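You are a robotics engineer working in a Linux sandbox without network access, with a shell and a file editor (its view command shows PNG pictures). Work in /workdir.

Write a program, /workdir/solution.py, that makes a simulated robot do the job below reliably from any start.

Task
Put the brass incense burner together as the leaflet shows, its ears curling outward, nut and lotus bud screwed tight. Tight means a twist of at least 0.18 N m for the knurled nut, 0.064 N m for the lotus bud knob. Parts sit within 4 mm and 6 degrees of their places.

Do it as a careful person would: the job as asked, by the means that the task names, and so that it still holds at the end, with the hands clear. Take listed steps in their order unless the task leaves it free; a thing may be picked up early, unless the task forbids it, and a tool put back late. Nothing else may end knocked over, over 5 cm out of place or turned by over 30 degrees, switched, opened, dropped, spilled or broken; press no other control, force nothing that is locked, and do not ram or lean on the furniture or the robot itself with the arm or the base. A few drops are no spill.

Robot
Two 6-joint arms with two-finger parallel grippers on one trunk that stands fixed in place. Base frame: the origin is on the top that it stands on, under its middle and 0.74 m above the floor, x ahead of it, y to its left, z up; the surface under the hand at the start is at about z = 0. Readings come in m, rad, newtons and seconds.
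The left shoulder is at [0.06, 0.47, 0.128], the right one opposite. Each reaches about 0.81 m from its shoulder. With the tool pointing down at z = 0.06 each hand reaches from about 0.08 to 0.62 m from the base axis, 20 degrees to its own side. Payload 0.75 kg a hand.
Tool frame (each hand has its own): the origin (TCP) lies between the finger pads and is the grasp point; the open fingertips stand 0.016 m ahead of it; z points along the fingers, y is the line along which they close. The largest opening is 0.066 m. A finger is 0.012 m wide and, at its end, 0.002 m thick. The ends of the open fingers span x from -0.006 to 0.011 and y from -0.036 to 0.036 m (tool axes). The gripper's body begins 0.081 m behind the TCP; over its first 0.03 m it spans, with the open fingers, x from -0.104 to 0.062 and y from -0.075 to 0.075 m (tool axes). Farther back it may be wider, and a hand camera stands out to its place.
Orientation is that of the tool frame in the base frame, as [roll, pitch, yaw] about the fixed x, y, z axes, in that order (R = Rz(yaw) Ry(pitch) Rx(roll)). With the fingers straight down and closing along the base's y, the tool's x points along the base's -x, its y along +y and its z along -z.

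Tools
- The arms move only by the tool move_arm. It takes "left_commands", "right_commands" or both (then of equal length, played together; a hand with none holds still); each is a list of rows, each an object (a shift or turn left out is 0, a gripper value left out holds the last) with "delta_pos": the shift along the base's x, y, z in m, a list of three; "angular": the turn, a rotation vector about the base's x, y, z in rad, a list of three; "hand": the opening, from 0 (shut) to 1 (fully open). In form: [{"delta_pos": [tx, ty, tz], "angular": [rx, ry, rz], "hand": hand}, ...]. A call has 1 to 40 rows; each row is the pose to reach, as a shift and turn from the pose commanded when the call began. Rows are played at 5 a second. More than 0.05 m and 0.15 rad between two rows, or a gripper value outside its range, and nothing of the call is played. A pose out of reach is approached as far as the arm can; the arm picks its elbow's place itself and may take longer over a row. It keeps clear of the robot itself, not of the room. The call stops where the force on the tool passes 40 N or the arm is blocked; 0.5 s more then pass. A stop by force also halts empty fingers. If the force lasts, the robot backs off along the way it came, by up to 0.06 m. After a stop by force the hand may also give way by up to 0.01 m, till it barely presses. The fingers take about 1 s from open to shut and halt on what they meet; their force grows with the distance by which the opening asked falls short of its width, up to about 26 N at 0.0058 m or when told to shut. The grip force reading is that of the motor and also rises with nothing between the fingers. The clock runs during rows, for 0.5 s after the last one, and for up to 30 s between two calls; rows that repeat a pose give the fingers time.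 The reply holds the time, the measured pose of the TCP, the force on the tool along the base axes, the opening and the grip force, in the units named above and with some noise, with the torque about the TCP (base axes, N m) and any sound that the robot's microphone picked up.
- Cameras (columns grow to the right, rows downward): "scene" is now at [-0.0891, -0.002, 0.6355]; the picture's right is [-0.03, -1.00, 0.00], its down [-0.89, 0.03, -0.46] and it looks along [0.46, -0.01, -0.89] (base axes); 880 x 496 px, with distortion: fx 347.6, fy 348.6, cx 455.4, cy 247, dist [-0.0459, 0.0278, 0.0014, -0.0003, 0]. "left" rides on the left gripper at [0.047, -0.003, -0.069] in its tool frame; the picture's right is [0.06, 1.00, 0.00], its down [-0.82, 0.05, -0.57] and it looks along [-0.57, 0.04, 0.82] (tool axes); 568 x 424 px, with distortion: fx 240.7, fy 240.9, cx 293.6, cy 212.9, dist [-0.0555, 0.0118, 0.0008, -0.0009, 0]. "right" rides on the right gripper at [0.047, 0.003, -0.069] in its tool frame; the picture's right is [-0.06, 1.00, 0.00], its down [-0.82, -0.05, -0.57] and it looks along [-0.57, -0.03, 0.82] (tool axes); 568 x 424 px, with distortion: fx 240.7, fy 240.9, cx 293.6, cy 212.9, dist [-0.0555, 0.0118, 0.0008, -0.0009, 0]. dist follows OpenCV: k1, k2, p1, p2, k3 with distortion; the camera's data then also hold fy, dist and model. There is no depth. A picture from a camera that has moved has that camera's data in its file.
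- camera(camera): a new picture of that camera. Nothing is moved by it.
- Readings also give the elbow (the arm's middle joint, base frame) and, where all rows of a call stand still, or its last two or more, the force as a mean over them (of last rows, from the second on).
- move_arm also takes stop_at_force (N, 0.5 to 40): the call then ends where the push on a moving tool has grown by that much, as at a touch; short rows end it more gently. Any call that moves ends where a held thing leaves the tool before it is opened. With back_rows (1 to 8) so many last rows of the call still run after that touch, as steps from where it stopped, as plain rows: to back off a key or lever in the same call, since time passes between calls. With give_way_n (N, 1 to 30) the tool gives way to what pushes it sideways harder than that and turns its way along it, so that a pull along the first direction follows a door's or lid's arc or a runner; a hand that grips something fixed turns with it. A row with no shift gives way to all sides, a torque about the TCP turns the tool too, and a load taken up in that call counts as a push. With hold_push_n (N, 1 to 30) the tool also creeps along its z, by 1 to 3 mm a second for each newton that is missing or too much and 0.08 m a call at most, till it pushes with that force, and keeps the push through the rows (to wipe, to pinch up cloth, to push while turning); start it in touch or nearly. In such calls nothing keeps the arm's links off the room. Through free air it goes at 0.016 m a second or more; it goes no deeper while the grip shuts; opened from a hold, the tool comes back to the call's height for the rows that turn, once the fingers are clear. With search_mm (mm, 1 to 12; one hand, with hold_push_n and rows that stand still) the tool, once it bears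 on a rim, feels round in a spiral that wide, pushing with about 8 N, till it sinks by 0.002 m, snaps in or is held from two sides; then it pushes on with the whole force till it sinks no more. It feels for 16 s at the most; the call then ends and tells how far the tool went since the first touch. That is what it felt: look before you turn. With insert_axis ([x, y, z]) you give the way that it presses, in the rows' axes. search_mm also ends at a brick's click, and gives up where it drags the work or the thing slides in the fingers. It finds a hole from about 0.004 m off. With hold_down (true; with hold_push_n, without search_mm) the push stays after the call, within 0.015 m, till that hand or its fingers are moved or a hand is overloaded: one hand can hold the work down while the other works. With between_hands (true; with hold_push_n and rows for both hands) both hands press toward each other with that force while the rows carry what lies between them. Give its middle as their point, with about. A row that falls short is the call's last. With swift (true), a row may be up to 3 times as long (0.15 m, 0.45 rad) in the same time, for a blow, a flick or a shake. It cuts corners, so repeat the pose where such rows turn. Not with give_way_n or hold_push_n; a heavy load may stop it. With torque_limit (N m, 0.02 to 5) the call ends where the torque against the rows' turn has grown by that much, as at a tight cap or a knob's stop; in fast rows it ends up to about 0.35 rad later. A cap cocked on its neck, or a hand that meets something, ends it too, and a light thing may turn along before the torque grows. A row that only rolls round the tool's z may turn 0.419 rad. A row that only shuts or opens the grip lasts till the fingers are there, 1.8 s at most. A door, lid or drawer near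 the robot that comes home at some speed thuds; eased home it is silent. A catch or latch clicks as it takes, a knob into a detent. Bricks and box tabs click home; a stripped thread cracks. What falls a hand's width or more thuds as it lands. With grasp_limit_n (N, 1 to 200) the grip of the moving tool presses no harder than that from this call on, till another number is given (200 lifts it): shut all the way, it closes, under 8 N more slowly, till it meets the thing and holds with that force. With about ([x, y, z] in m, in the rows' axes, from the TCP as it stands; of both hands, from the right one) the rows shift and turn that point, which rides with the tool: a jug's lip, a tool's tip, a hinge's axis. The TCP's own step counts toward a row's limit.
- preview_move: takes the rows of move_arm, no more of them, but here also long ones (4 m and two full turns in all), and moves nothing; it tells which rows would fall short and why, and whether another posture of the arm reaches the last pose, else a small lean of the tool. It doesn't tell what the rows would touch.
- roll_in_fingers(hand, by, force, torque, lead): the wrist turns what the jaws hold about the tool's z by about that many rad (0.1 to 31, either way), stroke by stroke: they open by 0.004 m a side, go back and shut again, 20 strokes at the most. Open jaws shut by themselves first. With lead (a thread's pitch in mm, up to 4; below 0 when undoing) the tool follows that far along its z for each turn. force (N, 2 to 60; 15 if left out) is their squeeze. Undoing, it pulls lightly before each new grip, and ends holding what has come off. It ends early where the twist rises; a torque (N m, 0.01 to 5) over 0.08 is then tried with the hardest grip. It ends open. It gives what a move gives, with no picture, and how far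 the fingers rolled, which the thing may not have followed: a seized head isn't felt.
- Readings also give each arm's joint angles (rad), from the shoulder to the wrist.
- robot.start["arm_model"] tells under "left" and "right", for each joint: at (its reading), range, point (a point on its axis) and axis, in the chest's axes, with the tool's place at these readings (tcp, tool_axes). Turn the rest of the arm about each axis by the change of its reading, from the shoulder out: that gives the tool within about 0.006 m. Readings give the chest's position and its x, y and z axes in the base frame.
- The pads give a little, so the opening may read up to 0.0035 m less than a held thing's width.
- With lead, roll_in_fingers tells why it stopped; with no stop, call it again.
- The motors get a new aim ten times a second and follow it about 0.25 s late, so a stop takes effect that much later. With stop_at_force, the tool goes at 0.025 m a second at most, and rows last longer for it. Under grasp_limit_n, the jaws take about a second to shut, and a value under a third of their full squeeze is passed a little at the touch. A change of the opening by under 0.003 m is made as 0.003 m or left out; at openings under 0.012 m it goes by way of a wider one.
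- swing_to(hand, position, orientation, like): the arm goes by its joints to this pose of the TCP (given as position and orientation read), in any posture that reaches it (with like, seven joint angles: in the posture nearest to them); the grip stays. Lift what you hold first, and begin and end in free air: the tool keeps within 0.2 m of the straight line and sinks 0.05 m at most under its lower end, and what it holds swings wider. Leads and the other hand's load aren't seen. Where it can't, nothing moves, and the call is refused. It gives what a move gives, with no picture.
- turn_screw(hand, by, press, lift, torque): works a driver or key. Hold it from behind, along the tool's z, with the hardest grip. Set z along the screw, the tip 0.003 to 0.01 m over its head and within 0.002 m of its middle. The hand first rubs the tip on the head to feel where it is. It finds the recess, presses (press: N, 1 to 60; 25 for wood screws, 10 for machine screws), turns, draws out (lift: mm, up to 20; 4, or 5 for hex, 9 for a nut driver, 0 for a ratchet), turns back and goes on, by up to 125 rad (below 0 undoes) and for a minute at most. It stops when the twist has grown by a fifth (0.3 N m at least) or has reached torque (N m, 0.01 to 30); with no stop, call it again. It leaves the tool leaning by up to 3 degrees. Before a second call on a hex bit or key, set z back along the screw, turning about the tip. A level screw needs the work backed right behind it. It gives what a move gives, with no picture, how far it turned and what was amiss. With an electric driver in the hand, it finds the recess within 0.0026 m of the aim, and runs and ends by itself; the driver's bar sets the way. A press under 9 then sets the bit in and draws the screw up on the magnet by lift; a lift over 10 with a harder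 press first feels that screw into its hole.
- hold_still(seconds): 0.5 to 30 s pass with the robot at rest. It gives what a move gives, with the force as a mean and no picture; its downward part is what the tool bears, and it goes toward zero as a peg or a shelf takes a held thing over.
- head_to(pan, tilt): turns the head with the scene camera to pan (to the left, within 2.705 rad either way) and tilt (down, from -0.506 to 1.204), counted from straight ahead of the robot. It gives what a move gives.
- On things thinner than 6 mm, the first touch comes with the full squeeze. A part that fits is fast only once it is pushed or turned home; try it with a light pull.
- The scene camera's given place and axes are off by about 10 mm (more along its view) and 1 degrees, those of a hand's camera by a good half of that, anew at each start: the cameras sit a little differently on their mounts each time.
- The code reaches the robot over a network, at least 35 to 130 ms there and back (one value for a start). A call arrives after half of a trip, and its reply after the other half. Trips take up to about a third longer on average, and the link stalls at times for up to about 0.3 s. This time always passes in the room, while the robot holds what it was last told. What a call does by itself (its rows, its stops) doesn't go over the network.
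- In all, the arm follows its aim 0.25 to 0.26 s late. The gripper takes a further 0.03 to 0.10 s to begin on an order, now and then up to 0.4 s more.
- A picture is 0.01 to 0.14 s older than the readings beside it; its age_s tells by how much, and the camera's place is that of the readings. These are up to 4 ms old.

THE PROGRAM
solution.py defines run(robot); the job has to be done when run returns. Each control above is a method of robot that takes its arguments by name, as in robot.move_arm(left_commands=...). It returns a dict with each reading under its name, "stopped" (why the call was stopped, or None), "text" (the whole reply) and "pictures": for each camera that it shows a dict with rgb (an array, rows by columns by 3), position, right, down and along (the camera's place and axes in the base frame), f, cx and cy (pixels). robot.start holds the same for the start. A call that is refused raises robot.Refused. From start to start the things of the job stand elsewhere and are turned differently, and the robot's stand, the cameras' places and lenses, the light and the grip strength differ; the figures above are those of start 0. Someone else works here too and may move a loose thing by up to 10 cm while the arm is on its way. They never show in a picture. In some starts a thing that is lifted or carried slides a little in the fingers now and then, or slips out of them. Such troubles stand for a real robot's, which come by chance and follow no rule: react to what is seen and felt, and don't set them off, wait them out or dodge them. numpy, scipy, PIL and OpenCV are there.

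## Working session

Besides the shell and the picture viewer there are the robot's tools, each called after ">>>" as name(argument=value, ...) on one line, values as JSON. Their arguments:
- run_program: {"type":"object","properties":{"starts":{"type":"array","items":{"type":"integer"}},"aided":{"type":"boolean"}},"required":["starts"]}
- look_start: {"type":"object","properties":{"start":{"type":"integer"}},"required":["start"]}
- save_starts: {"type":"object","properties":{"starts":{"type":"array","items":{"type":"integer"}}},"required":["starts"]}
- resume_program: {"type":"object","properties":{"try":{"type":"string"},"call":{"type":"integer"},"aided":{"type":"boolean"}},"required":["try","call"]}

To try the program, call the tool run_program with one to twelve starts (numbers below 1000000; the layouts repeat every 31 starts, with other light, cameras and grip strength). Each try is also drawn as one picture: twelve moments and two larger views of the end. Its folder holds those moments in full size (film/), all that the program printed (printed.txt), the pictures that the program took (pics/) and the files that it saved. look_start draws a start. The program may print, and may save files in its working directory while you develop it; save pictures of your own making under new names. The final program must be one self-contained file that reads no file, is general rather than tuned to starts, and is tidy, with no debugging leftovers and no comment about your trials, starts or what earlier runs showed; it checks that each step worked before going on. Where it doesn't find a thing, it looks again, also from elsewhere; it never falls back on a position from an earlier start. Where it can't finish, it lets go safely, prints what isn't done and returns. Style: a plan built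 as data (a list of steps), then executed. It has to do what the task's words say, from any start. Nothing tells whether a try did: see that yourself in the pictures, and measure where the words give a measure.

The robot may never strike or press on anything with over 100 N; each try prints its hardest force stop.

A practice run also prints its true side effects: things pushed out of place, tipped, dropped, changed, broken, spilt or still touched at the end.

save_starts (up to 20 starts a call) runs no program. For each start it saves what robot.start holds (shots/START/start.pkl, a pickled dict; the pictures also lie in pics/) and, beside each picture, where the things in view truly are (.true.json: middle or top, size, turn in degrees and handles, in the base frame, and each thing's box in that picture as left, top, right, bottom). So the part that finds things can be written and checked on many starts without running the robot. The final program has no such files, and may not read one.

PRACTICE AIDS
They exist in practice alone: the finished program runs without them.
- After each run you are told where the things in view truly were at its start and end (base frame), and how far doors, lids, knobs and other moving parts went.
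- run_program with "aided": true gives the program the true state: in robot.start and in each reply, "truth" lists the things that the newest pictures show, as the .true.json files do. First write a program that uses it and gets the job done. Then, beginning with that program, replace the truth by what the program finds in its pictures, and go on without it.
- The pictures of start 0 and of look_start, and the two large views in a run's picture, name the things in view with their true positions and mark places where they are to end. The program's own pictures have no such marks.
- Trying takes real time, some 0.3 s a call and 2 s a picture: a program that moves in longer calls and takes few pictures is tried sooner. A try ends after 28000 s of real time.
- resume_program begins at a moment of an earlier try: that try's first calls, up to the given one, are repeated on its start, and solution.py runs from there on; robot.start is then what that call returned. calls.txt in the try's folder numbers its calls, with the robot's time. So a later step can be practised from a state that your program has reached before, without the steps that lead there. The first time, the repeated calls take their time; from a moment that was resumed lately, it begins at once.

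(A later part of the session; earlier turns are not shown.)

```bash
cd /workdir; cat src/i_plan.py src/j_world.py
```

```text
# ---------------------------------------------------------------- keeping clear, and choosing grips and ways

FINGER_POINTS = np.array([(x, side * y, z) for z, x0, x1, thick in ((15, -3, 9, 3), (-5, -10, 14, 8), (-30, -18, 20, 18), (-58, -27, 28, 28))
                          for x in (x0, x1) for y in (0, thick) for side in (1, -1)]) * MM
FINGER_SIDES = np.tile([[0, 0.5, 0], [0, -0.5, 0]], (len(FINGER_POINTS) // 2, 1))
HAND_POINTS = np.array([(x, y, -81) for x in (-35, 40) for y in (-75, -38, 0, 38, 75)]
                       + [(x, y, -111) for x in (-35, 40) for y in (-75, 75)] + [(0, -75, -81), (0, 75, -81)]
                       + [(x, y, z) for y in (-25, 25) for x, z in ((-70, -85), (-104, -85), (-115, -125), (58, -60), (62, -81),
                                                                   (62, -110), (40, -160), (-60, -160), (30, -210), (-30, -210))]) * MM
ROBOT_COLUMNS = np.array([(0, 0, 0.05, 0.06), *[(x, 0, 0.04, 0.8) for x in (0, -0.05, -0.1)],
                          *[(x, y, radius, top) for y in (-0.47, 0.47)
                            for x, radius, top in ((0.06, 0.112, 0.008), (0.06, 0.075, 0.085), (0.06, 0.05, 0.17), (-0.08, 0.08, 0.05))]])
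SPOTS = np.array([(x, y, 0) for x in np.arange(0.0, 0.5, 0.025) for y in np.arange(-0.45, 0.451, 0.025)])
BACK_OFF = 0.04
HOP_COST = 3.0
ELBOW_ROOM = 0.19
JOINT_STEP = np.array([0.06, 0.06, 0.07, 0.1, 0.1, 0.11])


def columns_of(shape):
    """Upright cylinders (x, y, radius, top) that cover a shape."""
    found = []
    for hull in shape.hulls:
        centre = (hull.min(0) + hull.max(0))[:2] / 2
        found.append((*centre, max(np.linalg.norm(hull[:, :2] - centre, axis=1).max(), 0.012), hull[:, 2].max()))
    kept = []
    for x, y, radius, top in sorted(found, key=lambda column: -column[2] - column[3]):
        if not any(np.hypot(x - a, y - b) + radius < r + 5 * MM and top < t + 3 * MM for a, b, r, t in kept):
            kept.append((x, y, radius, top))
    return np.array(kept)


def clearance(points, columns):
    """For each set of points, its least distance from the columns."""
    least = np.full(points.shape[:-2], np.inf)
    for x, y, radius, top in columns:
        distance = np.maximum(np.hypot(points[..., 0] - x, points[..., 1] - y) - radius, points[..., 2] - top)
        least = np.minimum(least, distance.min(-1))
    return least


def room_at(spots, columns):
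    return clearance(spots[:, None] - UP, columns)


def arm_clearance(arm, postures, opening, columns, touchable=()):
    """How far hand and forearm keep from table and columns; the fingers may go among the touchable ones."""
    links = arm.links(postures)
    hand = place(links[5], HAND_POINTS)
    tips = place(links[5], FINGER_POINTS + FINGER_SIDES * np.asarray(opening)[..., None, None])
    forearm = place(links[3], np.outer([0, -0.07, -0.14, -0.21, -0.28], UP))
    return np.min([clearance(hand, [*columns, *touchable]), hand[..., 2].min(-1) + 3 * MM, clearance(tips, columns) + 4 * MM,
                   3 * tips[..., 2].min(-1) + 8 * MM, clearance(forearm, [*columns, *touchable]) - 0.03], 0)


def tight_cost(room):
    return np.where(room < 6 * MM, np.inf, (np.maximum(0.03 - room, 0) / 0.012) ** 2)


def posture_cost(q):
    margin = np.minimum(q - JOINT_LOW, JOINT_HIGH - q)
    cost = (np.maximum(1 - margin / [0.2, 0.2, 0.6, 0.5, 0.3, 0.4], 0) ** 2).sum(-1) + 0.03 * q[..., 5] ** 2 + 0.15 * q[..., 3] ** 2
    return np.where(margin.min(-1) < 0.04, np.inf, cost)


def backed_off(tools, distance=BACK_OFF):
    """Where the hand waits before it takes a thing, and after it has let go."""
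    return shifted(tools, unit(UP - tools[..., :3, 2]) * distance)


def cheapest(index, costs, size):
    """The least cost for each value of the index."""
    out = np.full(size, np.inf)
    np.minimum.at(out, index, costs)
    return out


@dataclass
class Options:
    """Ways to hold a thing: in which of the poses asked, by which arm and grip, spun to which frame, at what cost."""
    state: np.ndarray
    hold: np.ndarray
    frame: np.ndarray
    cost: np.ndarray


@dataclass
class Move:
    """One carry: who holds the thing how, its frame before and after, and whether that is its goal."""
    arm: Arm
    grip: Grip
    start: np.ndarray
    end: np.ndarray
    final: bool
    cost: float


class Planner:
    """Chooses arm and grip and, where one grip cannot do it all, the places to set a thing down on the way."""

    def __init__(self, arms, thing, columns, burner):
        self.arms, self.thing, self.columns, self.burner = arms, thing, list(columns), list(burner)
        self.grips = thing.kind.grips + ([thing.grip] if thing.grip else [])
        self.holds = [(arm, grip) for arm in arms for grip in self.grips]

    def options(self, frames, lift=0.04, on_burner=False, upright=False):
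        held = np.array([grip.frame for grip in self.grips])
        opening, extra = np.array([(grip.opening, grip.cost) for grip in self.grips]).T
        spun = frames[:, None] @ self.thing.kind.spins
        upward = np.einsum("sni,gij->sngj", spun[..., 2, :3], held[:, :3, :3])
        state, spin, grip = np.nonzero((upward[..., 2] < (-0.99 if upright else -0.5)) & (abs(upward[..., 1]) < 0.25))
        tools, found = spun[state, spin] @ held[grip], []
        obstacles = (self.columns, self.burner) if on_burner else (self.columns + self.burner, [])
        for k, arm in enumerate(self.arms):
            postures = arm.backward(np.array([tools, backed_off(tools), shifted(tools, lift * UP)]))
            cost = posture_cost(postures).max(0) + extra[grip]
            ok = np.isfinite(cost)
            cost[ok] += tight_cost(arm_clearance(arm, postures[0, ok], opening[grip[ok]], *obstacles))
            ok = np.isfinite(cost)
            found.append((state[ok], k * len(held) + grip[ok], spun[state[ok], spin[ok]], cost[ok]))
        return Options(*map(np.concatenate, zip(*found)))

    def starts(self):
        """The ways to take the thing from where it is; those near a grip that failed cost more."""
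        thing = self.thing
        if thing.grip:
            hold = (self.arms.index(thing.parent) + 1) * len(self.grips) - 1
            return Options(np.zeros(1, int), np.array([hold]), thing.frame[None], np.zeros(1))
        starts = self.options(thing.frame[None], on_burner=thing.on_burner)
        for k, (hold, frame) in enumerate(zip(starts.hold, starts.frame)):
            arm, grip = self.holds[hold]
            starts.cost[k] += 3 * sum(arm is other and gap(frame @ grip.frame, tool)[1] < 0.3 for other, tool in thing.failed)
        return starts

    def direct_costs(self, goals, lift):
        """For each goal on the burner, the cost of carrying the thing there in one grip."""
        starts, ends = self.starts(), self.options(goals, lift, on_burner=True)
        return cheapest(ends.state, ends.cost + cheapest(starts.hold, starts.cost, len(self.holds))[ends.hold], len(goals))

    def rests(self):
        """Poses on free spots of the table, and what each costs."""
        kind = self.thing.kind
        lies = np.array([pose(rotation=about(2, yaw)) @ rest for rest in kind.rests for yaw in kind.yaws(rest, 8)])
        room = room_at(SPOTS, self.columns + self.burner) - np.linalg.norm(place(lies, kind.shape.corners)[..., :2], axis=2).max()
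        cost = tight_cost(room - 6 * MM) + abs(SPOTS[:, 1]) + 10 * np.maximum(0.08 - room, 0)
        if self.burner:
            cost += 60 * np.maximum(ELBOW_ROOM - np.linalg.norm(SPOTS[:, :2] - self.burner[0][:2], axis=1), 0)
        spots = np.argsort(cost + 4 * abs(SPOTS[:, 1]))[:min(np.isfinite(cost).sum(), 1500 // len(lies))]
        return (pose(SPOTS[spots])[:, None] @ lies).reshape(-1, 4, 4), np.repeat(cost[spots], len(lies))

    def choose(self, goals, costs, **manner):
        """The first move on the cheapest way to one of the goals."""
        starts, ends = self.starts(), self.options(goals, **manner)
        hold, frame, cost = ends.hold, ends.frame, ends.cost + costs[ends.state]
        onward = cheapest(hold, cost, len(self.holds))
        if self.thing.kind.rests and not (starts.cost + onward[starts.hold] < 1.5 * HOP_COST).any():
            frames, spot_costs = self.rests()
            rests = self.options(frames)
            retaken = rests.cost + np.array([np.inf if grip is self.thing.grip else 0 for _, grip in self.holds])[rests.hold]
            for _ in range(3):
                further = cheapest(rests.state, retaken + onward[rests.hold], len(frames)) + spot_costs + HOP_COST
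                via = rests.cost + further[rests.state]
                onward = np.minimum(onward, cheapest(rests.hold, via, len(self.holds)))
            hold, frame, cost = np.r_[hold, rests.hold], np.r_[frame, rests.frame], np.r_[cost, via]
        total = starts.cost + onward[starts.hold]
        if not np.isfinite(total).any():
            raise Trouble(f"no way to bring the {self.thing.name} to its place")
        first = total.argmin()
        last = np.where(hold == starts.hold[first], cost, np.inf).argmin()
        return Move(*self.holds[starts.hold[first]], starts.frame[first], frame[last], last < len(ends.hold), total[first])


def route(arm, goal, opening, columns):
    """True postures that take the arm, and what it holds, to a pose past all columns."""
    def raised(frame, height):
        return np.clip(arm.backward(shifted(frame, max(height - frame[2, 3], 0) * UP)), JOINT_LOW + 0.05, JOINT_HIGH - 0.05)

    start, best = arm.frame, (np.inf, None)
    load = place(arm.load.local, arm.load.shape.corners[::3]) if arm.load else np.zeros((1, 3))
    for height in (0, 0.1, 0.13, 0.16, 0.19, 0.22, 0.26, 0.3, 0.34):
        first, last = raised(start, height), raised(goal, height)
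        middle = (first + last) / 2
        drawn_in = arm.backward(tool_at(arm.shoulder * [1, 1, 0] + [0.28 * np.cos(middle[0]), 0.28 * np.sin(middle[0]), height],
                                        middle[0] - middle[5]))
        for corners in ([first, last], [first, middle + [0, -0.25, 0.3, 0, -0.05, 0], last], [first, drawn_in, last]):
            corners = [arm.posture, *corners, arm.backward(goal)]
            postures = np.concatenate([np.linspace(a, b, int((abs(b - a) / JOINT_STEP).max()) + 2)[1:]
                                       for a, b in zip(corners, corners[1:]) if abs(b - a).max() > 0.005] or [corners[-1:]])
            carried = place(arm.forward(postures), load)
            room = np.min([arm_clearance(arm, postures, opening, columns), clearance(carried, columns), carried[..., 2].min(-1)], 0)
            cost = 0.05 * len(postures) + 3 * height + ((np.maximum(0.03 - room, 0) / 0.012) ** 3).sum()
            if cost < best[0] and within_limits(postures):
                best = cost, postures
    if best[1] is None:
        raise Trouble(f"the {arm.side} arm finds no way there")
    return best[1]

# ---------------------------------------------------------------- seeing where things are

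LARGE_TO_SMALL = ("foot", "bowl", "stand", "neck", "lid", "cup", "stem", "nut", "bud")
GOOD_FIT = 0.25
PARKING = {"left": np.array([0.28, 0.42, 0.24]), "right": np.array([0.28, -0.42, 0.24])}


class World:
    """The arms and the things, and the looking that keeps track of them."""

    def __init__(self, robot):
        self.robot, self.belief = robot, Belief()
        self.arms = [Arm(robot, side, self.belief) for side in ARM_BASES]
        self.things = {name: Thing(self.belief, name) for name in (*LARGE_TO_SMALL, "first ear", "second ear")}
        for name, local in zip(("first ear", "second ear"), IN_STAND):
            self.things[name].put(self.things["stand"], local, spread([0.6, 0.6, 0.3], 1.5))
        self.head, self.working_arm = robot.start["head pan, tilt"], self.arms[0]
        self.look_alikes = [self.things["nut"], self.things["bud"]]
        self.scene_mount, self.leaflet, self.missing = None, np.zeros((0, 4)), []

    def known(self):
        return [thing for thing in self.things.values() if thing.root.local is not None]

    def columns(self, things):
        return [column for thing in things for column in columns_of(thing.solid)]

    def obstacles(self, *without):
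        """Columns for all that stands on the table: those of everything else, and those of the burner."""
        things = [thing for thing in self.known() if thing not in without and not thing.grip]
        burner = [thing for thing in things if thing.root.name == "foot"]
        loose = [thing for thing in things if thing not in burner]
        return [*ROBOT_COLUMNS, *self.leaflet, *self.columns(loose)], self.columns(burner)

    def planner(self, thing):
        return Planner(self.arms, thing, *self.obstacles(thing))

    def travel(self, arm, goal, opening=None):
        loose, burner = self.obstacles()
        arm.follow(route(arm, goal, opening or arm.width, loose + burner), opening)

    def is_parked(self, arm):
        return np.linalg.norm(arm.frame[:3, 3] - PARKING[arm.side]) < 0.05

    def park(self, arm):
        spot = PARKING[arm.side]
        if not self.is_parked(arm):
            keep = arm.load and shifted(arm.frame, spot - arm.frame[:3, 3])
            self.travel(arm, keep if keep is not None and np.isfinite(posture_cost(arm.backward(keep))) else tool_at(spot, 0))

    # ------------------------------------------------------------ close looks

    def calibrate(self, arm):
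        """Finds how the hand's camera sits, from where it sees its own fingers."""
        view = arm.view("robot")
        fit = Fit(view, FingerOutline(arm.width), arm.frame, spread(6, 0.5)).run()
        if fit.quality > 0.3:
            departure, noise = fit.evidence()
            point = arm.frame[:3, 3]
            self.belief.update(arm.slope(point) - arm.camera.slope(point), departure, noise + spread(0.4, 0.5))
        return fit.quality > 0.3

    def neighbours(self, thing, riders=False):
        near = [other.solid for other in self.known() if other is not thing and not (riders and other.root is thing)
                and (other.grip or np.linalg.norm((other.middle - thing.middle)[:2]) < 0.11)]
        return sum(near[1:], near[0]) if near else None

    def sight_line(self, arm, thing):
        """How all errors show in the thing's pose as this hand's camera sees it."""
        return thing.slope(thing.middle) - arm.camera.slope(thing.middle)

    def fit(self, arm, view, thing, **search):
        loose = thing.own_slope(thing.middle)
        covariance = 1.5 * self.belief.doubt(self.sight_line(arm, thing)) + loose @ thing.freedom @ loose.T + spread(1, 1)
        return Fit(view, thing.shape, thing.frame, covariance, self.neighbours(thing)).run(**search)

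    def evidence(self, thing, fit):
        """A fit's departure and its noise; the model's own faults show most in distance, and in a small part's tilt."""
        departure, noise = fit.evidence()
        sight = np.r_[thing.middle - fit.view.eye, 0, 0, 0]
        size = np.linalg.norm(thing.shape.corners - thing.shape.middle, axis=1).max()
        return departure, noise + spread(0.25, 0.04 / size) + thing.kind.haze ** 2 * np.outer(sight, sight)

    def learn(self, arm, thing, fit):
        """Takes in a fit; one that surprises means that the thing has moved, or that the fit is wrong."""
        slope = self.sight_line(arm, thing)
        departure, noise = self.evidence(thing, fit)
        surprise = self.belief.surprise(slope, departure, noise)
        if surprise > 20:
            carried_off = not thing.grip and np.linalg.norm(fit.departure(fit.frame)[:3]) > 0.015
            if carried_off or fit.quality < GOOD_FIT + 0.1:
                return False
            self.belief.loosen(thing.slot, thing.freedom * min(surprise / 60, 1))
            if not thing.grip:
                arm.unsettle(0.9)
        self.belief.update(slope, departure, noise)
        return True

    def look(self, arm, *things):
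        """Fits these things in a new picture of the hand's camera. Returns those that were seen."""
        view, seen = arm.view(), []
        for thing in things:
            view.frame, view.screen = arm.camera.frame, fingers(arm.width).at(arm.frame)
            fit = self.fit(arm, view, thing)
            if fit.quality > GOOD_FIT and fit.count > 25 and self.learn(arm, thing, fit):
                seen.append(thing)
        return seen

    def lose(self, thing):
        """Notes a thing as one to look for, and returns the trouble to raise."""
        if thing not in self.missing:
            self.missing.append(thing)
        return Trouble(f"the {thing.name} is not where it was")

    def see(self, arm, *things):
        seen = self.look(arm, *things)
        for thing in things:
            if thing not in seen:
                raise self.lose(thing.root)

    def shows(self, arm, tool, things):
        """How many edge points of these things the hand's camera would see from a pose."""
        view = View(self.robot.start["pictures"][arm.side], tool @ arm.camera.local)
        screen = fingers(arm.width).at(tool)
        screen = screen + arm.load.shape.at(tool @ arm.load.local) if arm.load else screen
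        points = np.concatenate([thing.solid.edges(view.eye, 5 * MM)[0] for thing in things])
        return (view.is_open(view.pixels(points)) * (screen.last_hit(points, unit(view.eye - points)) < 0)).sum()

    def go_to_see(self, point, arms=None):
        """Brings a hand over a point on the table, and returns its arm."""
        tools = np.array([tool_at(point, yaw, pitch) @ pose([-0.03, 0, -0.085])
                          for yaw in np.arange(12) * np.pi / 6 for pitch in (-0.3, 0, 0.3, 0.6)])
        loose, burner = self.obstacles()
        costs = []
        for arm in arms or self.arms:
            postures = arm.backward(tools)
            room = arm_clearance(arm, postures, FULL_OPENING, loose + burner)
            costs.append(posture_cost(postures) + tight_cost(room - 0.015) + 100 * bool(arm.load))
        if not np.isfinite(costs).any():
            raise Trouble("no hand gets there to look")
        k, best = np.unravel_index(np.argmin(costs), np.shape(costs))
        arm = self.take_turn((arms or self.arms)[k])
        self.travel(arm, tools[best], None if arm.load else FULL_OPENING)
        return arm

    def take_turn(self, arm):
        """Only one arm is over the table at a time."""
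        for other in self.arms:
            if other is not arm:
                self.park(other)
        self.working_arm = arm
        return arm

    def inspect(self, thing):
        """Tells from close by which way a small part lies, and whether it is that part or its look-alike."""
        arm = self.go_to_see(thing.middle)
        view, middle, fits = arm.view(), thing.middle, []
        covariance = 1.5 * self.belief.doubt(self.sight_line(arm, thing)) + spread([5, 5, 1], [1, 1, 25])
        alike = self.look_alikes if thing in self.look_alikes else [thing]
        for other in alike:
            for rest in other.kind.rests + other.kind.fallen:
                for yaw in other.kind.yaws(rest, 4):
                    frame = pose(rotation=about(2, yaw + heading(thing.frame @ pose(rotation=about(2, np.pi / 2))))) @ rest
                    frame = shifted(frame, (middle - place(frame, other.shape.middle)) * [1, 1, 0])
                    fit = Fit(view, other.shape, frame, covariance, self.neighbours(thing))
                    fits.append((fit.run(4, np.radians([-30, 0, 30])), other, frame))
        fit, other, frame = max(fits, key=lambda found: found[0].merit)
        if fit.quality < GOOD_FIT:
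            raise self.lose(thing)
        if other is not thing:
            thing.lay(other.frame, 5, 30)
        frame = turned(frame, fit.departure(fit.frame)[5] * UP, place(frame, other.shape.middle))
        other.lay(frame, 5, 10)
        other.inspected = True
        if len(alike) > 1:
            self.look_alikes = []
        fit.expected = frame
        self.learn(arm, other, fit)

    # ------------------------------------------------------------ surveys of the table

    def scene_view(self, pan=0.0):
        """A picture of the head's camera, whose place is corrected by the robot's own base plates."""
        if pan:
            self.robot.head_to(pan=self.head[0] + pan, tilt=min(self.head[1], 1.2))
        picture = self.robot.camera(camera="scene")["pictures"]["scene"]
        if pan:
            self.robot.head_to(pan=self.head[0], tilt=min(self.head[1], 1.2))
        frame = camera_pose(picture)
        if self.scene_mount is None:
            others = sum((TURRET.at(base) for base in ARM_BASES.values()), Shape(box(-60, 0, 60, 61, 62)))
            fit = Fit(View(picture, stuff="robot"), LANDMARKS, np.eye(4), spread([10, 10, 16], 0.9), others).run()
            self.scene_mount = inverse(frame) @ inverse(fit.frame) @ frame
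        return View(picture, frame @ self.scene_mount)

    def viewpoints(self):
        for arm in self.arms:
            self.park(arm)
        for pan in (0, 0.5, -0.5):
            yield self.scene_view(pan)
        for x, y in ((0.3, 0.1), (0.3, -0.1), (0.12, 0.2), (0.12, -0.2), (0.35, 0.3), (0.35, -0.3)):
            yield self.go_to_see(np.array([x, y, 0.17])).view()

    def note_leaflet(self, middle, back, half):
        along = np.outer(np.linspace(-half + 0.02, half - 0.02, 9), [-back[1], back[0]])
        self.leaflet = [(*point, radius, top) for behind, radius, top in ((0.035, 0.04, 0.13), (0.09, 0.065, 0.27))
                        for point in middle + behind * back + along]

    def note_gone(self, survey):
        """A thing has gone where the bare table shows in its place."""
        for thing in self.known():
            if thing.parent is None and survey.bare_share(thing.shape, thing.frame) > 0.75:
                self.lose(thing)

    def take_stock(self):
        self.note_gone(Survey(self.scene_view()))
        self.find()

    def find(self):
        """Looks over the table, from one place after another, until all that is missing is found."""
        for view in self.viewpoints() if self.missing else ():
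            survey = Survey(view)
            if survey.leaflet and not len(self.leaflet):
                self.note_leaflet(*survey.leaflet)
            for thing in self.known():
                if thing.root not in self.missing:
                    survey.explain(thing.shape, thing.frame)
            self.missing = [thing for thing in self.missing if not self.pick_out(survey, thing)]
            if not self.missing:
                return
        if self.missing:
            raise Trouble(f"the {self.missing[0].name} is not to be seen")

    def pick_out(self, survey, thing):
        riders = [other for other in self.things.values() if other is not thing and other.root is thing]
        if thing.local is None:
            thing.local, first = np.eye(4), True
        else:
            first = False
        shape = sum((other.shape.at(inverse(thing.frame) @ other.frame) for other in riders), thing.shape)
        kind = KINDS["bowl"] if self.things["bowl"] in riders else thing.kind
        rests = thing.kind.rests[:1] if first or riders else thing.kind.rests + thing.kind.fallen
        found = [match for rest in rests for match in survey.candidates(shape, rest, kind.yaws(rest, 16 if kind.round else 48))]
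        score, frame = max(found, key=lambda match: match[0], default=(0, None))
        if score < 0.6:
            thing.local = None if first else thing.local
            return False
        survey.explain(shape, frame)
        if riders and not first and (frame[:3, 0] @ thing.frame[:3, 0]) < 0:
            frame = frame @ HALF_TURN
        if not first and np.linalg.norm(place(frame, thing.shape.middle) - thing.middle) < 0.01:
            # It has not moved, so the fault lay with the hand that missed it.
            self.working_arm.unsettle(0.8, first=0)
        thing.lay(frame, 4, 10)
        thing.inspected = len(thing.kind.rests) == len(rests) == 1 or bool(riders)
        return True
```

```bash
cd /workdir; cat src/k_work.py src/l_main.py; cat tools/devrig.py; cat tools/ev.sh; cat /tmp/v1.py
```

```text
# ---------------------------------------------------------------- doing the work

PECKS = [np.zeros(3)] * 2 + [about(2, 2.4 * k) @ [0.75 * MM * np.sqrt(k), 0, 0] for k in range(1, 16)]
THREAD_PITCH = 1.2 * MM
SCREW_OPENING = 0.038


@dataclass
class Step:
    """A part goes on a support: where, how deep it slides in (mm), with what play, and what shows the place.
    A threaded part also has the length of its thread (mm), the twist that makes it tight, and the push (N)
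    that keeps its support from turning along."""
    part: str
    support: str = ""
    seats: tuple = ()
    depth: float = 0.0
    play: float = 0.0
    marks: tuple = ()
    thread: float = 0.0
    torque: float = 0.0
    push: int = 0

    @property
    def lift(self):
        return (self.depth + 25) * MM


class Work(World):
    """The skills: choosing the site, taking, setting down, fitting and screwing."""

    def begin(self, _):
        for arm in self.arms:
            arm.restate()
            self.calibrate(arm)
            self.park(arm)
            self.calibrate(arm)
        self.missing = [self.things[name] for name in LARGE_TO_SMALL]
        self.find()
        for arm in self.arms:
            self.take_bearings(arm)

    def take_bearings(self, arm):
        """Learns an arm's errors from a look at the larger things that stand on its side of the table."""
        large = [self.things[name] for name in LARGE_TO_SMALL[:-2]]
        ahead = np.array([0.25, arm.shoulder[1] / 4, 0])
        large.sort(key=lambda thing: np.linalg.norm(thing.middle - ahead))
        self.go_to_see((ahead + large[0].middle + large[1].middle) / 3 * [1, 1, 0] + 0.1 * UP, [arm])
        self.look(arm, *large[:4])

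    # ------------------------------------------------------------ where to build

    def ear_costs(self, bowls):
        """For each pose of the bowl, how hard it is to bring the ears from their stand to both sockets."""
        ear = self.things["first ear"]
        planner = Planner(self.arms, ear, self.obstacles(ear)[0], [])
        costs = planner.direct_costs((bowls[:, None] @ np.array(IN_BOWL)).reshape(-1, 4, 4), 0.045)
        return np.minimum(costs, 15).reshape(-1, 2).sum(1)

    def sites(self):
        """Poses for the foot, the present one first, and how hard the work would be at each."""
        foot, bud = self.things["foot"], self.things["bud"]
        loose = self.obstacles(foot)[0]
        spots = SPOTS[(room_at(SPOTS, loose) > 0.078) & (abs(SPOTS[:, 1]) < 0.3)]
        spots = np.r_[foot.frame[None, :3, 3], spots]
        bowls = pose(spots + ON_ROD[2] * UP)[:, None] @ pose(rotation=about(2, np.arange(6) * np.pi / 6))
        costs = self.ear_costs(bowls.reshape(-1, 4, 4)).reshape(len(spots), -1).min(1)
        tops = Planner(self.arms, bud, loose, []).options(pose(spots + 0.18 * UP), 0.03, upright=True)
        costs += 4 * np.minimum(cheapest(tops.state, tops.cost, len(spots)), 10)
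        costs += 100 * np.maximum(0.13 - room_at(spots, [column for column in loose if column[3] > 0.2]), 0)
        for name in ("lid", "cup", "neck", "stand"):
            costs += 30 * np.maximum(0.16 - np.linalg.norm((spots - self.things[name].middle)[:, :2], axis=1), 0)
        costs[1:] += tight_cost(room_at(spots[1:], loose) - 0.066) + 1.5 * HOP_COST + 5 * np.linalg.norm(spots[1:] - spots[0], axis=1)
        return pose(spots, foot.frame[:3, :3]), costs

    def set_out(self, step):
        foot = self.things[step.part]
        sites, costs = self.sites()
        if costs.argmin() or foot.grip:
            self.carry(foot, lambda: (sites[1:], costs[1:]), lambda move: self.set_down(foot, move.end))

    def waiting_places(self, thing):
        """Where a small part may wait: standing if it can, and near the arm that will screw it on."""
        frames, costs = self.planner(thing).rests()
        shoulder = min((arm.shoulder for arm in self.arms), key=lambda at: np.linalg.norm(at - self.things["foot"].middle))
        reach = np.linalg.norm((frames[:, :3, 3] - shoulder)[:, :2], axis=1)
        return frames, costs + 2 * HOP_COST * (frames[:, 2, 2] < 0.9) + 1.5 * HOP_COST * ramp(reach, 0.48, 0.54)

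    def clear_away(self, step):
        """A small part that lies close to the foot is moved off while the hand can still get at it."""
        thing = self.things[step.part]
        if thing.grip or np.linalg.norm((thing.middle - self.things["foot"].middle)[:2]) < ELBOW_ROOM - 0.02:
            self.carry(thing, lambda: self.waiting_places(thing), lambda move: self.set_down(thing, move.end))

    # ------------------------------------------------------------ taking and setting down

    def carry(self, thing, goals, finish, **manner):
        """Brings a thing to one of the goals, by way of the table where it has to change grips."""
        for _ in range(5):
            if not thing.grip:
                self.take_stock()
                if not thing.inspected:
                    self.inspect(thing)
                self.take(thing, self.planner(thing).choose(*goals(), **manner))
            move = self.planner(thing).choose(*goals(), **manner)
            if move.final:
                return finish(move)
            self.set_down(thing, move.end)
        raise Trouble(f"the {thing.name} does not get to its place")

    def reach_for(self, arm, thing, held, opening, marks):
        """Brings the open hand down round a thing by sight. The marks are what has to stay in view."""
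        self.take_turn(arm)
        hovers = [backed_off(thing.frame @ held, distance) for distance in (0.06, 0.05, BACK_OFF)]
        self.travel(arm, next((tool for tool in hovers if within_limits(arm.backward(tool))), hovers[-1]), opening)
        self.see(arm, *marks)
        for distance in (0.035, 0.018):
            arm.settle(backed_off(thing.frame @ held, distance), 2.5 * MM)
            self.see(arm, marks[-1])
        arm.settle(thing.frame @ held, 1.5 * MM, 0.008)
        self.look(arm, marks[-1])
        if gap(arm.frame, thing.frame @ held)[0] > 2 * MM:
            arm.settle(thing.frame @ held, 1.5 * MM, 0.008)

    def take(self, thing, move):
        arm, grip = move.arm, move.grip
        held = inverse(thing.frame) @ move.start @ grip.frame
        thing.failed.append((arm, thing.frame @ held))
        self.reach_for(arm, thing, held, grip.opening, [thing.parent, thing] if thing.parent else [thing])
        arm.open_to(0, grasp_limit_n=200)
        if not -0.005 < arm.width - grip.width < 0.004 or arm.width < 0.3 * grip.width:
            arm.open_to(grip.opening)
            raise self.lose(thing)
        self.attach(arm, thing, grip, held)
        arm.line(shifted(arm.frame, 0.035 * UP), 0.008, free=False)
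        arm.unsettle(0.5)
        self.check_load(arm)

    def attach(self, arm, thing, grip, held):
        """The closing fingers centre the thing and square it up; along the pads it stays as it was."""
        nominal, actual = inverse(held), inverse(arm.frame) @ thing.frame
        local = turned(nominal, turn_vector(actual[:3, :3] @ nominal[:3, :3].T) * [0, 1, 0], np.zeros(3))
        local = shifted(local, (place(actual, held[:3, 3]) - place(local, held[:3, 3])) * [1, 0, 1])
        thing.put(arm, local, spread([1.2, 0.4, 1.2], [1.5, 2, 1.5]))
        thing.grip, arm.load = Grip(inverse(local), arm.width, grip.opening, 0), thing

    def has_slipped_out(self, arm):
        return arm.width < arm.load.grip.width - max(0.25 * arm.load.grip.width, 1.5 * MM)

    def check_load(self, arm, *marks):
        """Makes sure that the thing is still in the hand, and sees how it sits there. Returns the marks seen."""
        thing = arm.load
        if self.has_slipped_out(arm):
            raise Trouble(f"the {thing.name} has slipped out")
        seen = self.look(arm, thing, *marks)
        thing.grip.frame = inverse(thing.local)
        return [mark for mark in marks if mark in seen]

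    def detach(self, arm):
        thing, frame = arm.load, arm.load.frame
        thing.grip = arm.load = None
        thing.lay(frame, 3, 5)
        return thing

    def lower(self, arm, aim, height, lowest, firm=(0, 0)):
        """Lowers the load stride by stride till it is borne or has reached the lowest height; between the two
        firm heights it is pushed on through some friction. Returns the height reached."""
        level = height
        while height > lowest + 0.1 * MM:
            before, sliding = level, firm[0] < level < firm[1]
            height = max(height - (0.007 if sliding or level > 0.012 else 0.004), lowest)
            arm.line(shifted(aim, height * UP), 0.003, free=False)
            level = (arm.frame - aim)[2, 3]
            lag, push = (0.011, 26) if firm[0] < level < firm[1] else (0.003, 16)
            if level > height + lag or arm.reply[arm.side + "_wrist_force"][2] > push and before - level < 0.002:
                break
        return level

    def let_go(self, arm):
        opening = arm.load.grip.opening
        arm.ease()
        arm.open_to(min(arm.width + 0.008, opening))
        arm.open_to(opening)
        self.detach(arm)

    def withdraw(self, arm):
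        arm.line(backed_off(arm.frame), 0.01, free=False)
        arm.unsettle(0.7)

    def set_down(self, thing, frame):
        arm = thing.parent
        self.travel(arm, shifted(frame, 0.035 * UP) @ inverse(thing.local))
        self.check_load(arm)
        aim = frame @ inverse(thing.local)
        arm.settle(shifted(aim, 0.016 * UP), 3 * MM)
        self.lower(arm, aim, 0.016, -0.016)
        self.let_go(arm)
        thing.lay(shifted(frame, (thing.frame - frame)[:3, 3] * [1, 1, 0]), 3, 4)
        self.withdraw(arm)
        self.see(arm, thing)
        thing.failed.clear()

    # ------------------------------------------------------------ fitting a part

    def seats(self, step):
        """The poses that the part may end in, and what speaks against each."""
        support, part = self.things[step.support], self.things[step.part]
        frames = support.frame @ np.array(step.seats)
        if step.part == "bowl":
            return frames, self.ear_costs(frames)
        if part.kind is KINDS["ear"]:
            taken = [min(np.linalg.norm(other.frame[:3, 3] - frame[:3, 3]) for other in self.known() if other is not part) < 0.01
                     for frame in frames]
            near = np.linalg.norm(frames[:, :3, 3] - self.things["stand"].middle, axis=1)
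            return frames, np.where(taken, np.inf, 50 * (near.max() - near))
        return frames, np.zeros(len(frames))

    def put_on(self, step):
        thing = self.things[step.part]
        if not thing.seated:
            self.carry(thing, lambda: self.seats(step), lambda move: self.fit_in(step, move),
                       lift=step.lift, on_burner=True, upright=bool(step.thread))

    def vantage(self, arm, hover, marks):
        """A pose beside the hovering one from which the load hides the marks least."""
        offsets = [about(2, angle) @ [radius, 0, 0.3 * radius] for radius in (0.03, 0.06, 0.09) for angle in np.arange(8) * np.pi / 4]
        tools = shifted(hover, np.array([0 * UP, *offsets]))
        loose, burner = self.obstacles()
        postures = arm.backward(tools)
        room = np.minimum(arm_clearance(arm, postures, arm.width, loose + burner),
                          clearance(place(tools @ arm.load.local, arm.load.shape.corners), loose + burner))
        shown = np.array([self.shows(arm, tool, marks) for tool in tools])
        costs = (0.2 * (posture_cost(postures) + tight_cost(room + 0.005)) - 6 * np.sqrt(shown / (shown.max() + 1))
                 + 20 * np.linalg.norm((tools - hover)[:, :3, 3], axis=1))
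        return tools[costs.argmin()]

    def feel_tip(self, arm, support, aim):
        """Rests a threaded part's rim on the tip of its screw: that tells how deep in the hand it sits."""
        thing, beside = arm.load, shifted(aim, 6.5 * MM * aim[:3, 1])
        arm.settle(shifted(beside, 0.008 * UP), 1.5 * MM)
        height = self.lower(arm, beside, 0.008, -0.012)
        if abs(height) < 0.007:
            self.belief.loosen(thing.slot, spread([0.5, 0, 1.5], 0))
            slope = thing.slope(thing.frame[:3, 3]) - support.slope(thing.frame[:3, 3])
            self.belief.update(slope[2:3], np.array([-height]), np.eye(1) * (0.4 * MM) ** 2)
        arm.line(shifted(arm.frame, 0.008 * UP), 0.004, free=False)

    def fit_in(self, step, move):
        thing, support, arm = self.things[step.part], self.things[step.support], move.arm
        marks, depth = [self.things[name] for name in step.marks], step.depth * MM
        seat = inverse(support.frame) @ move.end
        home = (step.thread + min(0.6 * (step.depth - step.thread), 5)) * MM

        def aim(height=0.0):
            return shifted(support.frame @ seat, height * UP) @ inverse(thing.local)

        self.travel(arm, self.vantage(arm, aim(step.lift), marks))
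        if not self.check_load(arm, *marks):
            raise self.lose(support.root)
        arm.settle(aim(depth + 0.015), 2 * MM)
        self.check_load(arm, *marks)
        if step.thread:
            self.feel_tip(arm, support, aim(depth))
        for offset in PECKS:
            arm.settle(shifted(aim(depth + 0.005), offset), 0.7 * MM)
            self.check_load(arm, *marks)
            target = shifted(aim(), offset)
            if gap(arm.frame, shifted(target, (depth + 0.005) * UP))[0] > 1.5 * MM:
                arm.settle(shifted(target, (depth + 0.005) * UP), 0.7 * MM)
            height = self.lower(arm, target, depth + 0.005, (step.thread - 6) * MM, (home, depth - 0.004))
            if height < home:
                break
        else:
            raise Trouble(f"the {thing.name} does not go in")
        if step.thread:
            self.detach(arm)
            thing.put(support, shifted(seat, step.thread * MM * UP), spread([0.2, 0.2, 1], [0.3, 0.3, 0]))
            thing.seated = True
            self.stroke(arm, step, self.sweep(arm)[1], 3)
            return
        self.let_go(arm)
        thing.put(support, seat, spread([step.play, step.play, 0.3], [0.4, 0.4, 3]))
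        thing.seated = True
        self.withdraw(arm)
        self.look(arm, *marks, thing)

    # ------------------------------------------------------------ screwing

    def sweep(self, arm):
        """The wrist angles between which the hand can turn freely where it is."""
        angles = np.arange(-2.7, 2.71, 0.15)
        postures = arm.posture + np.outer(angles - arm.posture[5], np.eye(6)[5])
        blocked = angles[arm_clearance(arm, postures, SCREW_OPENING, *self.obstacles()) < 0.008]
        return (max(blocked[blocked < arm.posture[5] - 0.15] + 0.15, default=-2.7),
                min(blocked[blocked > arm.posture[5] + 0.15] - 0.15, default=2.7))

    def stroke(self, arm, step, to, push, row=0.4, limit=None):
        """Presses on a gripped part, turns it along its thread and lets go. Tells whether it met the torque limit."""
        thing, start, width = self.things[step.part], arm.reading[5], arm.width
< truncated lines 300-320 >
...      arm.settle(tool, 1.2 * MM)
            arm.ease()
        arm.open_to(0, grasp_limit_n=squeeze)
        if abs(arm.width - thing.kind.grips[0].width) > 0.005:
            thing.seated = False
            raise self.lose(thing)
        return (thing.local - step.seats[0])[2, 3]

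    def hand_on(self, step):
        """The arm whose open hand is round a threaded part; one is brought there if need be."""
        thing = self.things[step.part]
        for arm in self.arms:
            if np.linalg.norm(arm.frame[:3, 3] - thing.middle) < 0.025:
                return arm
        planner = self.planner(thing)
        ways = planner.options(thing.frame[None], on_burner=True, upright=True)
        if not len(ways.cost):
            raise Trouble(f"no hand gets at the {thing.name}")
        arm, grip = planner.holds[ways.hold[ways.cost.argmin()]]
        held = inverse(thing.frame) @ ways.frame[ways.cost.argmin()] @ grip.frame
        self.reach_for(arm, thing, held, SCREW_OPENING, [self.things[step.marks[0]]])
        return arm

    def screw(self, step):
        """Puts a part on its thread, runs it down with long strokes and tightens it."""
        self.put_on(step)
        arm = self.hand_on(step)
        low, high = self.sweep(arm)
        push, squeeze = (3, 200) if step.push > 3 else (0, 16)
        spare = 2
        for _ in range(24):
            gap_left = self.regrip(arm, step, low, squeeze)
            met = self.stroke(arm, step, high, push)
            spare -= gap_left < 0.7 * MM
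            if met and gap_left < 2.5 * MM or spare < 0:
                if self.tighten(arm, step, max(low, min(high - 0.9, -0.5))):
                    return self.withdraw(arm)
                spare = 1
        raise Trouble(f"the {step.part} does not get tight")

    def tighten(self, arm, step, angle):
        """Twists with the hardest grip, pressing so that what lies below holds still, till the twist is met twice."""
        met = 0
        for share in (1, 1, 0.85, 0.7, 0.7):
            self.regrip(arm, step, angle, 200)
            met += self.stroke(arm, step, angle + 0.8, step.push, 0.025, share * (1.5 * step.torque + 0.05))
            if met == 2:
                return True
        return False

    # ------------------------------------------------------------ when something goes wrong

    def back_out(self):
        """Frees both hands, upward, and notes what they have lost."""
        for arm in self.arms:
            arm.ease()
            if arm.load and self.has_slipped_out(arm):
                self.lose(self.detach(arm))
            if not arm.load:
                arm.open_to(max(arm.width, SCREW_OPENING))
            if not self.is_parked(arm):
                rises = [shifted(arm.frame, rise * UP) for rise in (0.07, 0.05, 0.03, 0)]
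                arm.line(next((tool for tool in rises if within_limits(arm.backward(tool))), arm.frame), 0.01, free=False)
            arm.restate()

    def perform(self, action, step):
        """Does one step, and after a mishap gets its bearings and tries again."""
        trouble = None
        for _ in range(6):
            try:
                if trouble:
                    self.back_out()
                    self.find()
                return action(self, step)
            except (Trouble, self.robot.Refused) as reason:
                trouble = reason
        raise Trouble(str(trouble))

    def finish(self, _):
        """Puts down whatever is still held, and takes both hands away."""
        self.back_out()
        for arm in self.arms:
            if arm.load:
                self.set_down(arm.load, self.planner(arm.load).choose(*self.planner(arm.load).rests()).end)
            self.park(arm)

# ---------------------------------------------------------------- the plan

def above(height, yaws=(0,)):
    return [pose(height * MM * UP, about(2, yaw)) for yaw in yaws]


ON_ROD = 60 * MM * UP
IN_BOWL = [side @ pose([SOCKET_RADIUS * MM, 0, 19 * MM]) for side in (np.eye(4), HALF_TURN)]
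PLAN = [
    (Work.begin, Step("parts")),
    (Work.set_out, Step("foot")),
    (Work.clear_away, Step("nut")),
    (Work.clear_away, Step("bud")),
    (Work.put_on, Step("stem", "foot", above(24), 56, 1.5, ("foot",))),
    (Work.put_on, Step("bowl", "foot", above(60, np.arange(12) * np.pi / 12), 20, 0.4, ("foot", "stem"))),
    (Work.screw, Step("nut", "foot", above(63.5), 16.5, 0.3, ("bowl",), thread=8.5, torque=0.18, push=3)),
    (Work.put_on, Step("first ear", "bowl", IN_BOWL, 20.6, 0.5, ("bowl",))),
    (Work.put_on, Step("second ear", "bowl", IN_BOWL, 20.6, 0.5, ("bowl",))),
    (Work.put_on, Step("neck", "bowl", above(49.6), 6.4, 1.2, ("bowl",))),
    (Work.put_on, Step("cup", "neck", above(6), 22, 1.0, ("neck",))),
    (Work.put_on, Step("lid", "neck", above(10.5), 31.5, 1.2, ("neck", "cup"))),
    (Work.screw, Step("bud", "lid", above(61.6), 11.4, 0.3, ("lid",), thread=7, torque=0.064, push=9)),
]


def run(robot):
    work = Work(robot)
    for done, (action, step) in enumerate(PLAN):
        try:
            work.perform(action, step)
        except Trouble as reason:
            left = [step.part for _, step in PLAN[done:] if step.support]
            print(f"Stopped: {reason}. Not done: {', '.join(left)}.")
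            break
    else:
        print("The burner is put together, with nut and bud tight.")
    try:
        work.perform(Work.finish, None)
    except Trouble as reason:
        print(f"The hands are not clear: {reason}.")

# ---- dev only
import pickle as _pk, time as _time, traceback as _tb, copy as _cp
np.set_printoptions(precision=1, suppress=True, linewidth=220)
class Recorder:
    def __init__(s, robot):
        s._r = robot; s.start = robot.start; s.Refused = robot.Refused; s.log = [('start', None, robot.start)]; s.truth = {}; s.notes = []; s.states = {}; s.t = 0; s.held = set()
        s._note(robot.start)
    def _note(s, r):
        s.t = r.get('t', s.t); ears = []
        for o in r.get('truth', []):
            n = o['name'].split()[-1].replace('knob', 'bud')
            if n == 'ear': ears.append(o)
            else:
                old = s.truth.get(n); s.truth[n] = o
                if old and n not in s.held and np.linalg.norm(np.subtract(old['centre'], o['centre'])) > .012: say('JUMP', n, old['centre'], o['centre'], 'tilt', o['tilt'])
        if ears: s.truth['ears'] = ears
    def __getattr__(s, name):
        f = getattr(s._r, name)
        def call(**k):
            r = f(**k); s._note(r)
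            q = dict(r)
            if q.get('pictures'): q['pictures'] = {c: dict(p, rgb=None, png=cv2.imencode('.jpg', p['rgb'][..., ::-1], [cv2.IMWRITE_JPEG_QUALITY, 97, cv2.IMWRITE_JPEG_SAMPLING_FACTOR, cv2.IMWRITE_JPEG_SAMPLING_FACTOR_444])[1]) for c, p in q['pictures'].items()}
            s.log.append((name, k, q))
            odd = [l for l in r['text'].split('\n') if ':' not in l or l.split(':')[0].strip() in ('heard', 'stopped', 'note')]
            if name != 'camera' and (r.get('stopped') or odd): say('!!', name, r.get('stopped'), odd)
            return r
        return call
    def save(s): _pk.dump(dict(log=s.log, notes=s.notes, states=s.states), open('log.pkl', 'wb')); print('\n' * 3 + ' ' * 2000)
REC = None
def say(*a): print('[%d %.0fs]' % (len(REC.log) - 1, REC.t), *a)
def true_of(th):
    if 'ear' in th.name: return min(REC.truth.get('ears', []), key=lambda o: np.linalg.norm(o['centre'] - th.middle), default=None)
    return REC.truth.get(th.name)
def true_err(th):
    o = true_of(th)
    return '' if o is None else 'err %s tilt %d' % ((th.middle - o['centre']) * 1e3, o['tilt'])
def dump(w):
    ref = lambda p: None if p is None else getattr(p, 'name', None) or p.side
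    return _cp.deepcopy(dict(P=w.belief.covariance, leaflet=w.leaflet, scene=w.scene_mount, head=w.head, alikes=[t.name for t in w.look_alikes],
        things={n: (ref(t.parent), t.local, t.inspected, t.grip and vars(t.grip), t.seated) for n, t in w.things.items()},
        arms=[({k: v for k, v in vars(a).items() if isinstance(v, (np.ndarray, float))}, a.camera.local) for a in w.arms]))
def restore(robot, S):
    w = Work(robot); w.belief.covariance, w.leaflet, w.scene_mount, w.head = S['P'], S['leaflet'], S['scene'], S['head']
    w.look_alikes = [w.things[n] for n in S.get('alikes', [])]
    by = {**w.things, **{a.side: a for a in w.arms}, None: None}
    for n, (p, l, i, g, *z) in S['things'].items():
        w.things[n].seated = bool(z and z[0])
        t = w.things[n]; t.parent, t.local, t.inspected, t.grip = by[p], l, i, g and Grip(**g)
        if g: t.parent.load = t
    for a, (d, c) in zip(w.arms, S['arms']): vars(a).update(d); a.camera.local = c
    return w
def mark(w, tag): REC.states[tag] = (len(REC.log) - 1, dump(w)); say('== mark', tag)
def _wrap(cls, name, before=None, after=None):
    f = getattr(cls, name)
    def g(self, *a, **k):
        if before: before(self, *a, **k)
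        r = f(self, *a, **k)
        if after: after(r, self, *a, **k)
        return r
    setattr(cls, name, g)
def _fit(fit, w, arm, view, th, **k):
    d, N = w.evidence(th, fit); s = w.belief.surprise(w.sight_line(arm, th), d, N)
    REC.notes.append(dict(call=len(REC.log) - 1, name=th.name, cam=view.frame, tool=arm.frame, width=arm.width, expected=fit.expected, frame=fit.frame, q=fit.quality, n=fit.count, s=s, prior=np.linalg.inv(fit.belief),
                          held=bool(th.grip), world={t.name: t.frame for t in w.known()}, grips=[t.name for t in w.known() if t.grip], noise=N, d=d))
    dd = fit.departure(fit.frame)
    say('   fit %s %s q %.2f n %d s %.0f' % (arm.side[0], th.name, fit.quality, fit.count, s), dd[:3] * 1e3, np.degrees(dd[3:]))
def _look(seen, w, arm, *things):
    if REC.truth and things: say('      ', ' | '.join('%s %s' % (t.name, true_err(t)) for t in things))
def trace():
    _wrap(World, 'fit', after=_fit); _wrap(World, 'look', after=_look)
    _wrap(Work, 'take', before=lambda w, th, m: say('TAKE', th.name, m.arm.side, 'pitch %.0f' % np.degrees(np.arcsin(-(m.start @ m.grip.frame)[2, 0])), 'cost %.1f' % m.cost, 'final' if m.final else 'relay'))
    _wrap(Work, 'attach', before=lambda w, arm, th, g, h: say('  gripped width %.1f' % (arm.width * 1e3), 'off', (inverse(arm.frame) @ th.frame @ h)[:3, 3] * 1e3))
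    _wrap(Work, 'attach', after=lambda r, w, a, th, *x: setattr(REC, 'held', {th.name}))
    _wrap(Work, 'set_down', before=lambda w, th, f, *a: say('SET DOWN', th.name, f[:3, 3] * 1e3))
    _wrap(Work, 'fit_in', before=lambda w, st, m: say('FIT IN', st.part))
    _wrap(Work, 'lower', after=lambda r, w, arm, aim, h, lo, *a, **k: say('  lower from %.1f to %.1f: at %.1f' % (h * 1e3, lo * 1e3, r * 1e3), 'side', (arm.frame - aim)[:2, 3] * 1e3, 'F', np.array(arm.reply[arm.side + '_wrist_force'])))
    _wrap(Work, 'feel_tip', after=lambda r, w, a, s, aim: say('  felt', true_err(a.load), '|', true_err(s)))
    _wrap(World, 'inspect', after=lambda r, w, th: say('inspected', th.name, true_err(th), 'yaw %.0f' % np.degrees(heading(th.frame @ pose(rotation=about(2, np.pi / 2))) - np.pi / 2), (true_of(th) or {}).get('yaw')))
    _wrap(World, 'pick_out', after=lambda r, w, sv, t: say('found', r, t.name, r and true_err(t)))
    _wrap(World, 'lose', before=lambda w, t: say('LOSE', t.name, _tb.extract_stack()[-3].name))
    _wrap(Work, 'back_out', before=lambda w: say('BACK OUT'))
    _wrap(Trouble, '__init__', before=lambda e, *a: say('TROUBLE', *a, [f.name for f in _tb.extract_stack()[-8:-2] if f.name != 'g']))
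    _wrap(Work, 'fit_in', before=lambda w, st, m: mark(w, 'in ' + st.part))
    _wrap(Work, 'tighten', before=lambda w, a, st, *x: mark(w, 'tighten ' + st.part))
    _wrap(World, 'calibrate', after=lambda r, w, a: say('mount', a.side, r, (a.camera.local - a.mount)[:3, 3] * 1e3))
    _wrap(Arm, 'twist', after=lambda r, a, to, *x, **k: say('  twist', k, r, 'roll %.3f cmd %.3f' % (a.reading[5], a.backward(a.command)[5]), 'z %.1f' % (a.frame[2, 3] * 1e3), 'F', np.array(a.reply[a.side + '_wrist_force']), 'Tz %.2f' % (a.read_tool[:3, 2] @ a.reply[a.side + '_wrist_torque']), 'w %.1f' % (a.width * 1e3)))
    _wrap(Work, 'regrip', after=lambda r, w, a, st, *x: say('  regrip', 'h %.1f' % (w.things[st.part].local[2, 3] * 1e3), 'in hand', (inverse(a.frame) @ w.things[st.part].frame)[:3, 3] * 1e3, 'w %.1f' % (a.width * 1e3), {n: (REC.truth[n]['centre'][2], REC.truth[n]['yaw']) for n in (st.part, *st.marks, 'foot') if n in REC.truth}))
def rig(robot, resume=None):
    global REC
    REC = Recorder(robot); trace()
    if resume:
        import glob
        D = _pk.load(open(glob.glob('/workdir/runs/%s*/log.pkl' % resume[0])[0], 'rb'))
        REC.start = dict(D['log'][0][2], **{k: v for k, v in robot.start.items() if k != 'pictures'}); REC.log[0] = ('start', None, REC.start)
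        return restore(REC, D['states'][resume[1]][1])
    return Work(REC)
def steps(w, first=0, last=99):
    try:
        for act, step in PLAN[first:last]:
            mark(w, act.__name__ + ' ' + step.part); w.perform(getattr(Work, act.__name__), step)
        say('ALL DONE')
    except Trouble: say('GIVEN UP')
    except Exception: say('CRASH', _tb.format_exc()[-900:])
    REC.save()
    try: w.perform(Work.finish, None); REC.camera(camera='scene')
    except Exception: say('FINISH FAILED', _tb.format_exc()[-600:])
    REC.save()
#!/bin/sh
for d in /workdir/runs/$1*; do echo "=== $d"; grep -E "TROUBLE|LOSE|JUMP|!!|CRASH|GIVEN|ALL DONE" $d/printed.txt | grep -v "torque grew" | sed 's/(the readings are.*one//; s/; the commanded pose is now the measured one//; s/  */ /g' | cut -c1-150 | head -${2:-14}; done
def ne(self, pixels, normals, outer, reach):
    steps = np.arange(-reach - 2.5, reach + 2.51, 0.5)
    lines = pixels[:, None] + steps[:, None] * normals[:, None]
    aside = np.c_[-normals[:, 1], normals[:, 0]][:, None]
    left, mid, right = (self.sample(self.image, lines + k * aside) for k in (-1.5, 0, 1.5))
    colour = (left + mid + right) / 3
    material = self.sample(self.material, lines)
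    inner, beyond = material[:, 1:-9], material[:, 9:-1]
    level = np.maximum(colour[:, 5:-3], colour[:, 3:-5]).mean(1, keepdims=True) + 25
    steep = np.linalg.norm((colour[:, 5:-3] - colour[:, 3:-5]) / level, axis=2)
    askew = np.linalg.norm((left - right)[:, 4:-4] / level, axis=2)[:, 1:-1] / 3
    before, here, after, steps = steep[:, :-2], steep[:, 1:-1], steep[:, 2:], steps[5:-5]
    sure = np.where(outer[:, None], (0.4 + 0.6 * inner) * (1 - 0.7 * beyond), 0.4 + 0.6 * np.maximum(inner, beyond))
    sure = sure * (here >= after) * (here > before) * ramp(here, 0.015, 0.09) * ramp(askew / (here + 1e-6), 0.6, 0.25)
    merit = sure * (1 + np.minimum(here, 0.3)) * np.exp(-0.5 * (steps / (0.6 * reach)) ** 2)
    best = np.arange(len(pixels)), merit.argmax(1)
    fraction = (before[best] - after[best]) / np.minimum(before[best] - 2 * here[best] + after[best], -1e-9)
    return steps[best[1]] + 0.25 * np.clip(fraction, -1, 1), sure[best]
View.nearest_edges=ne
```

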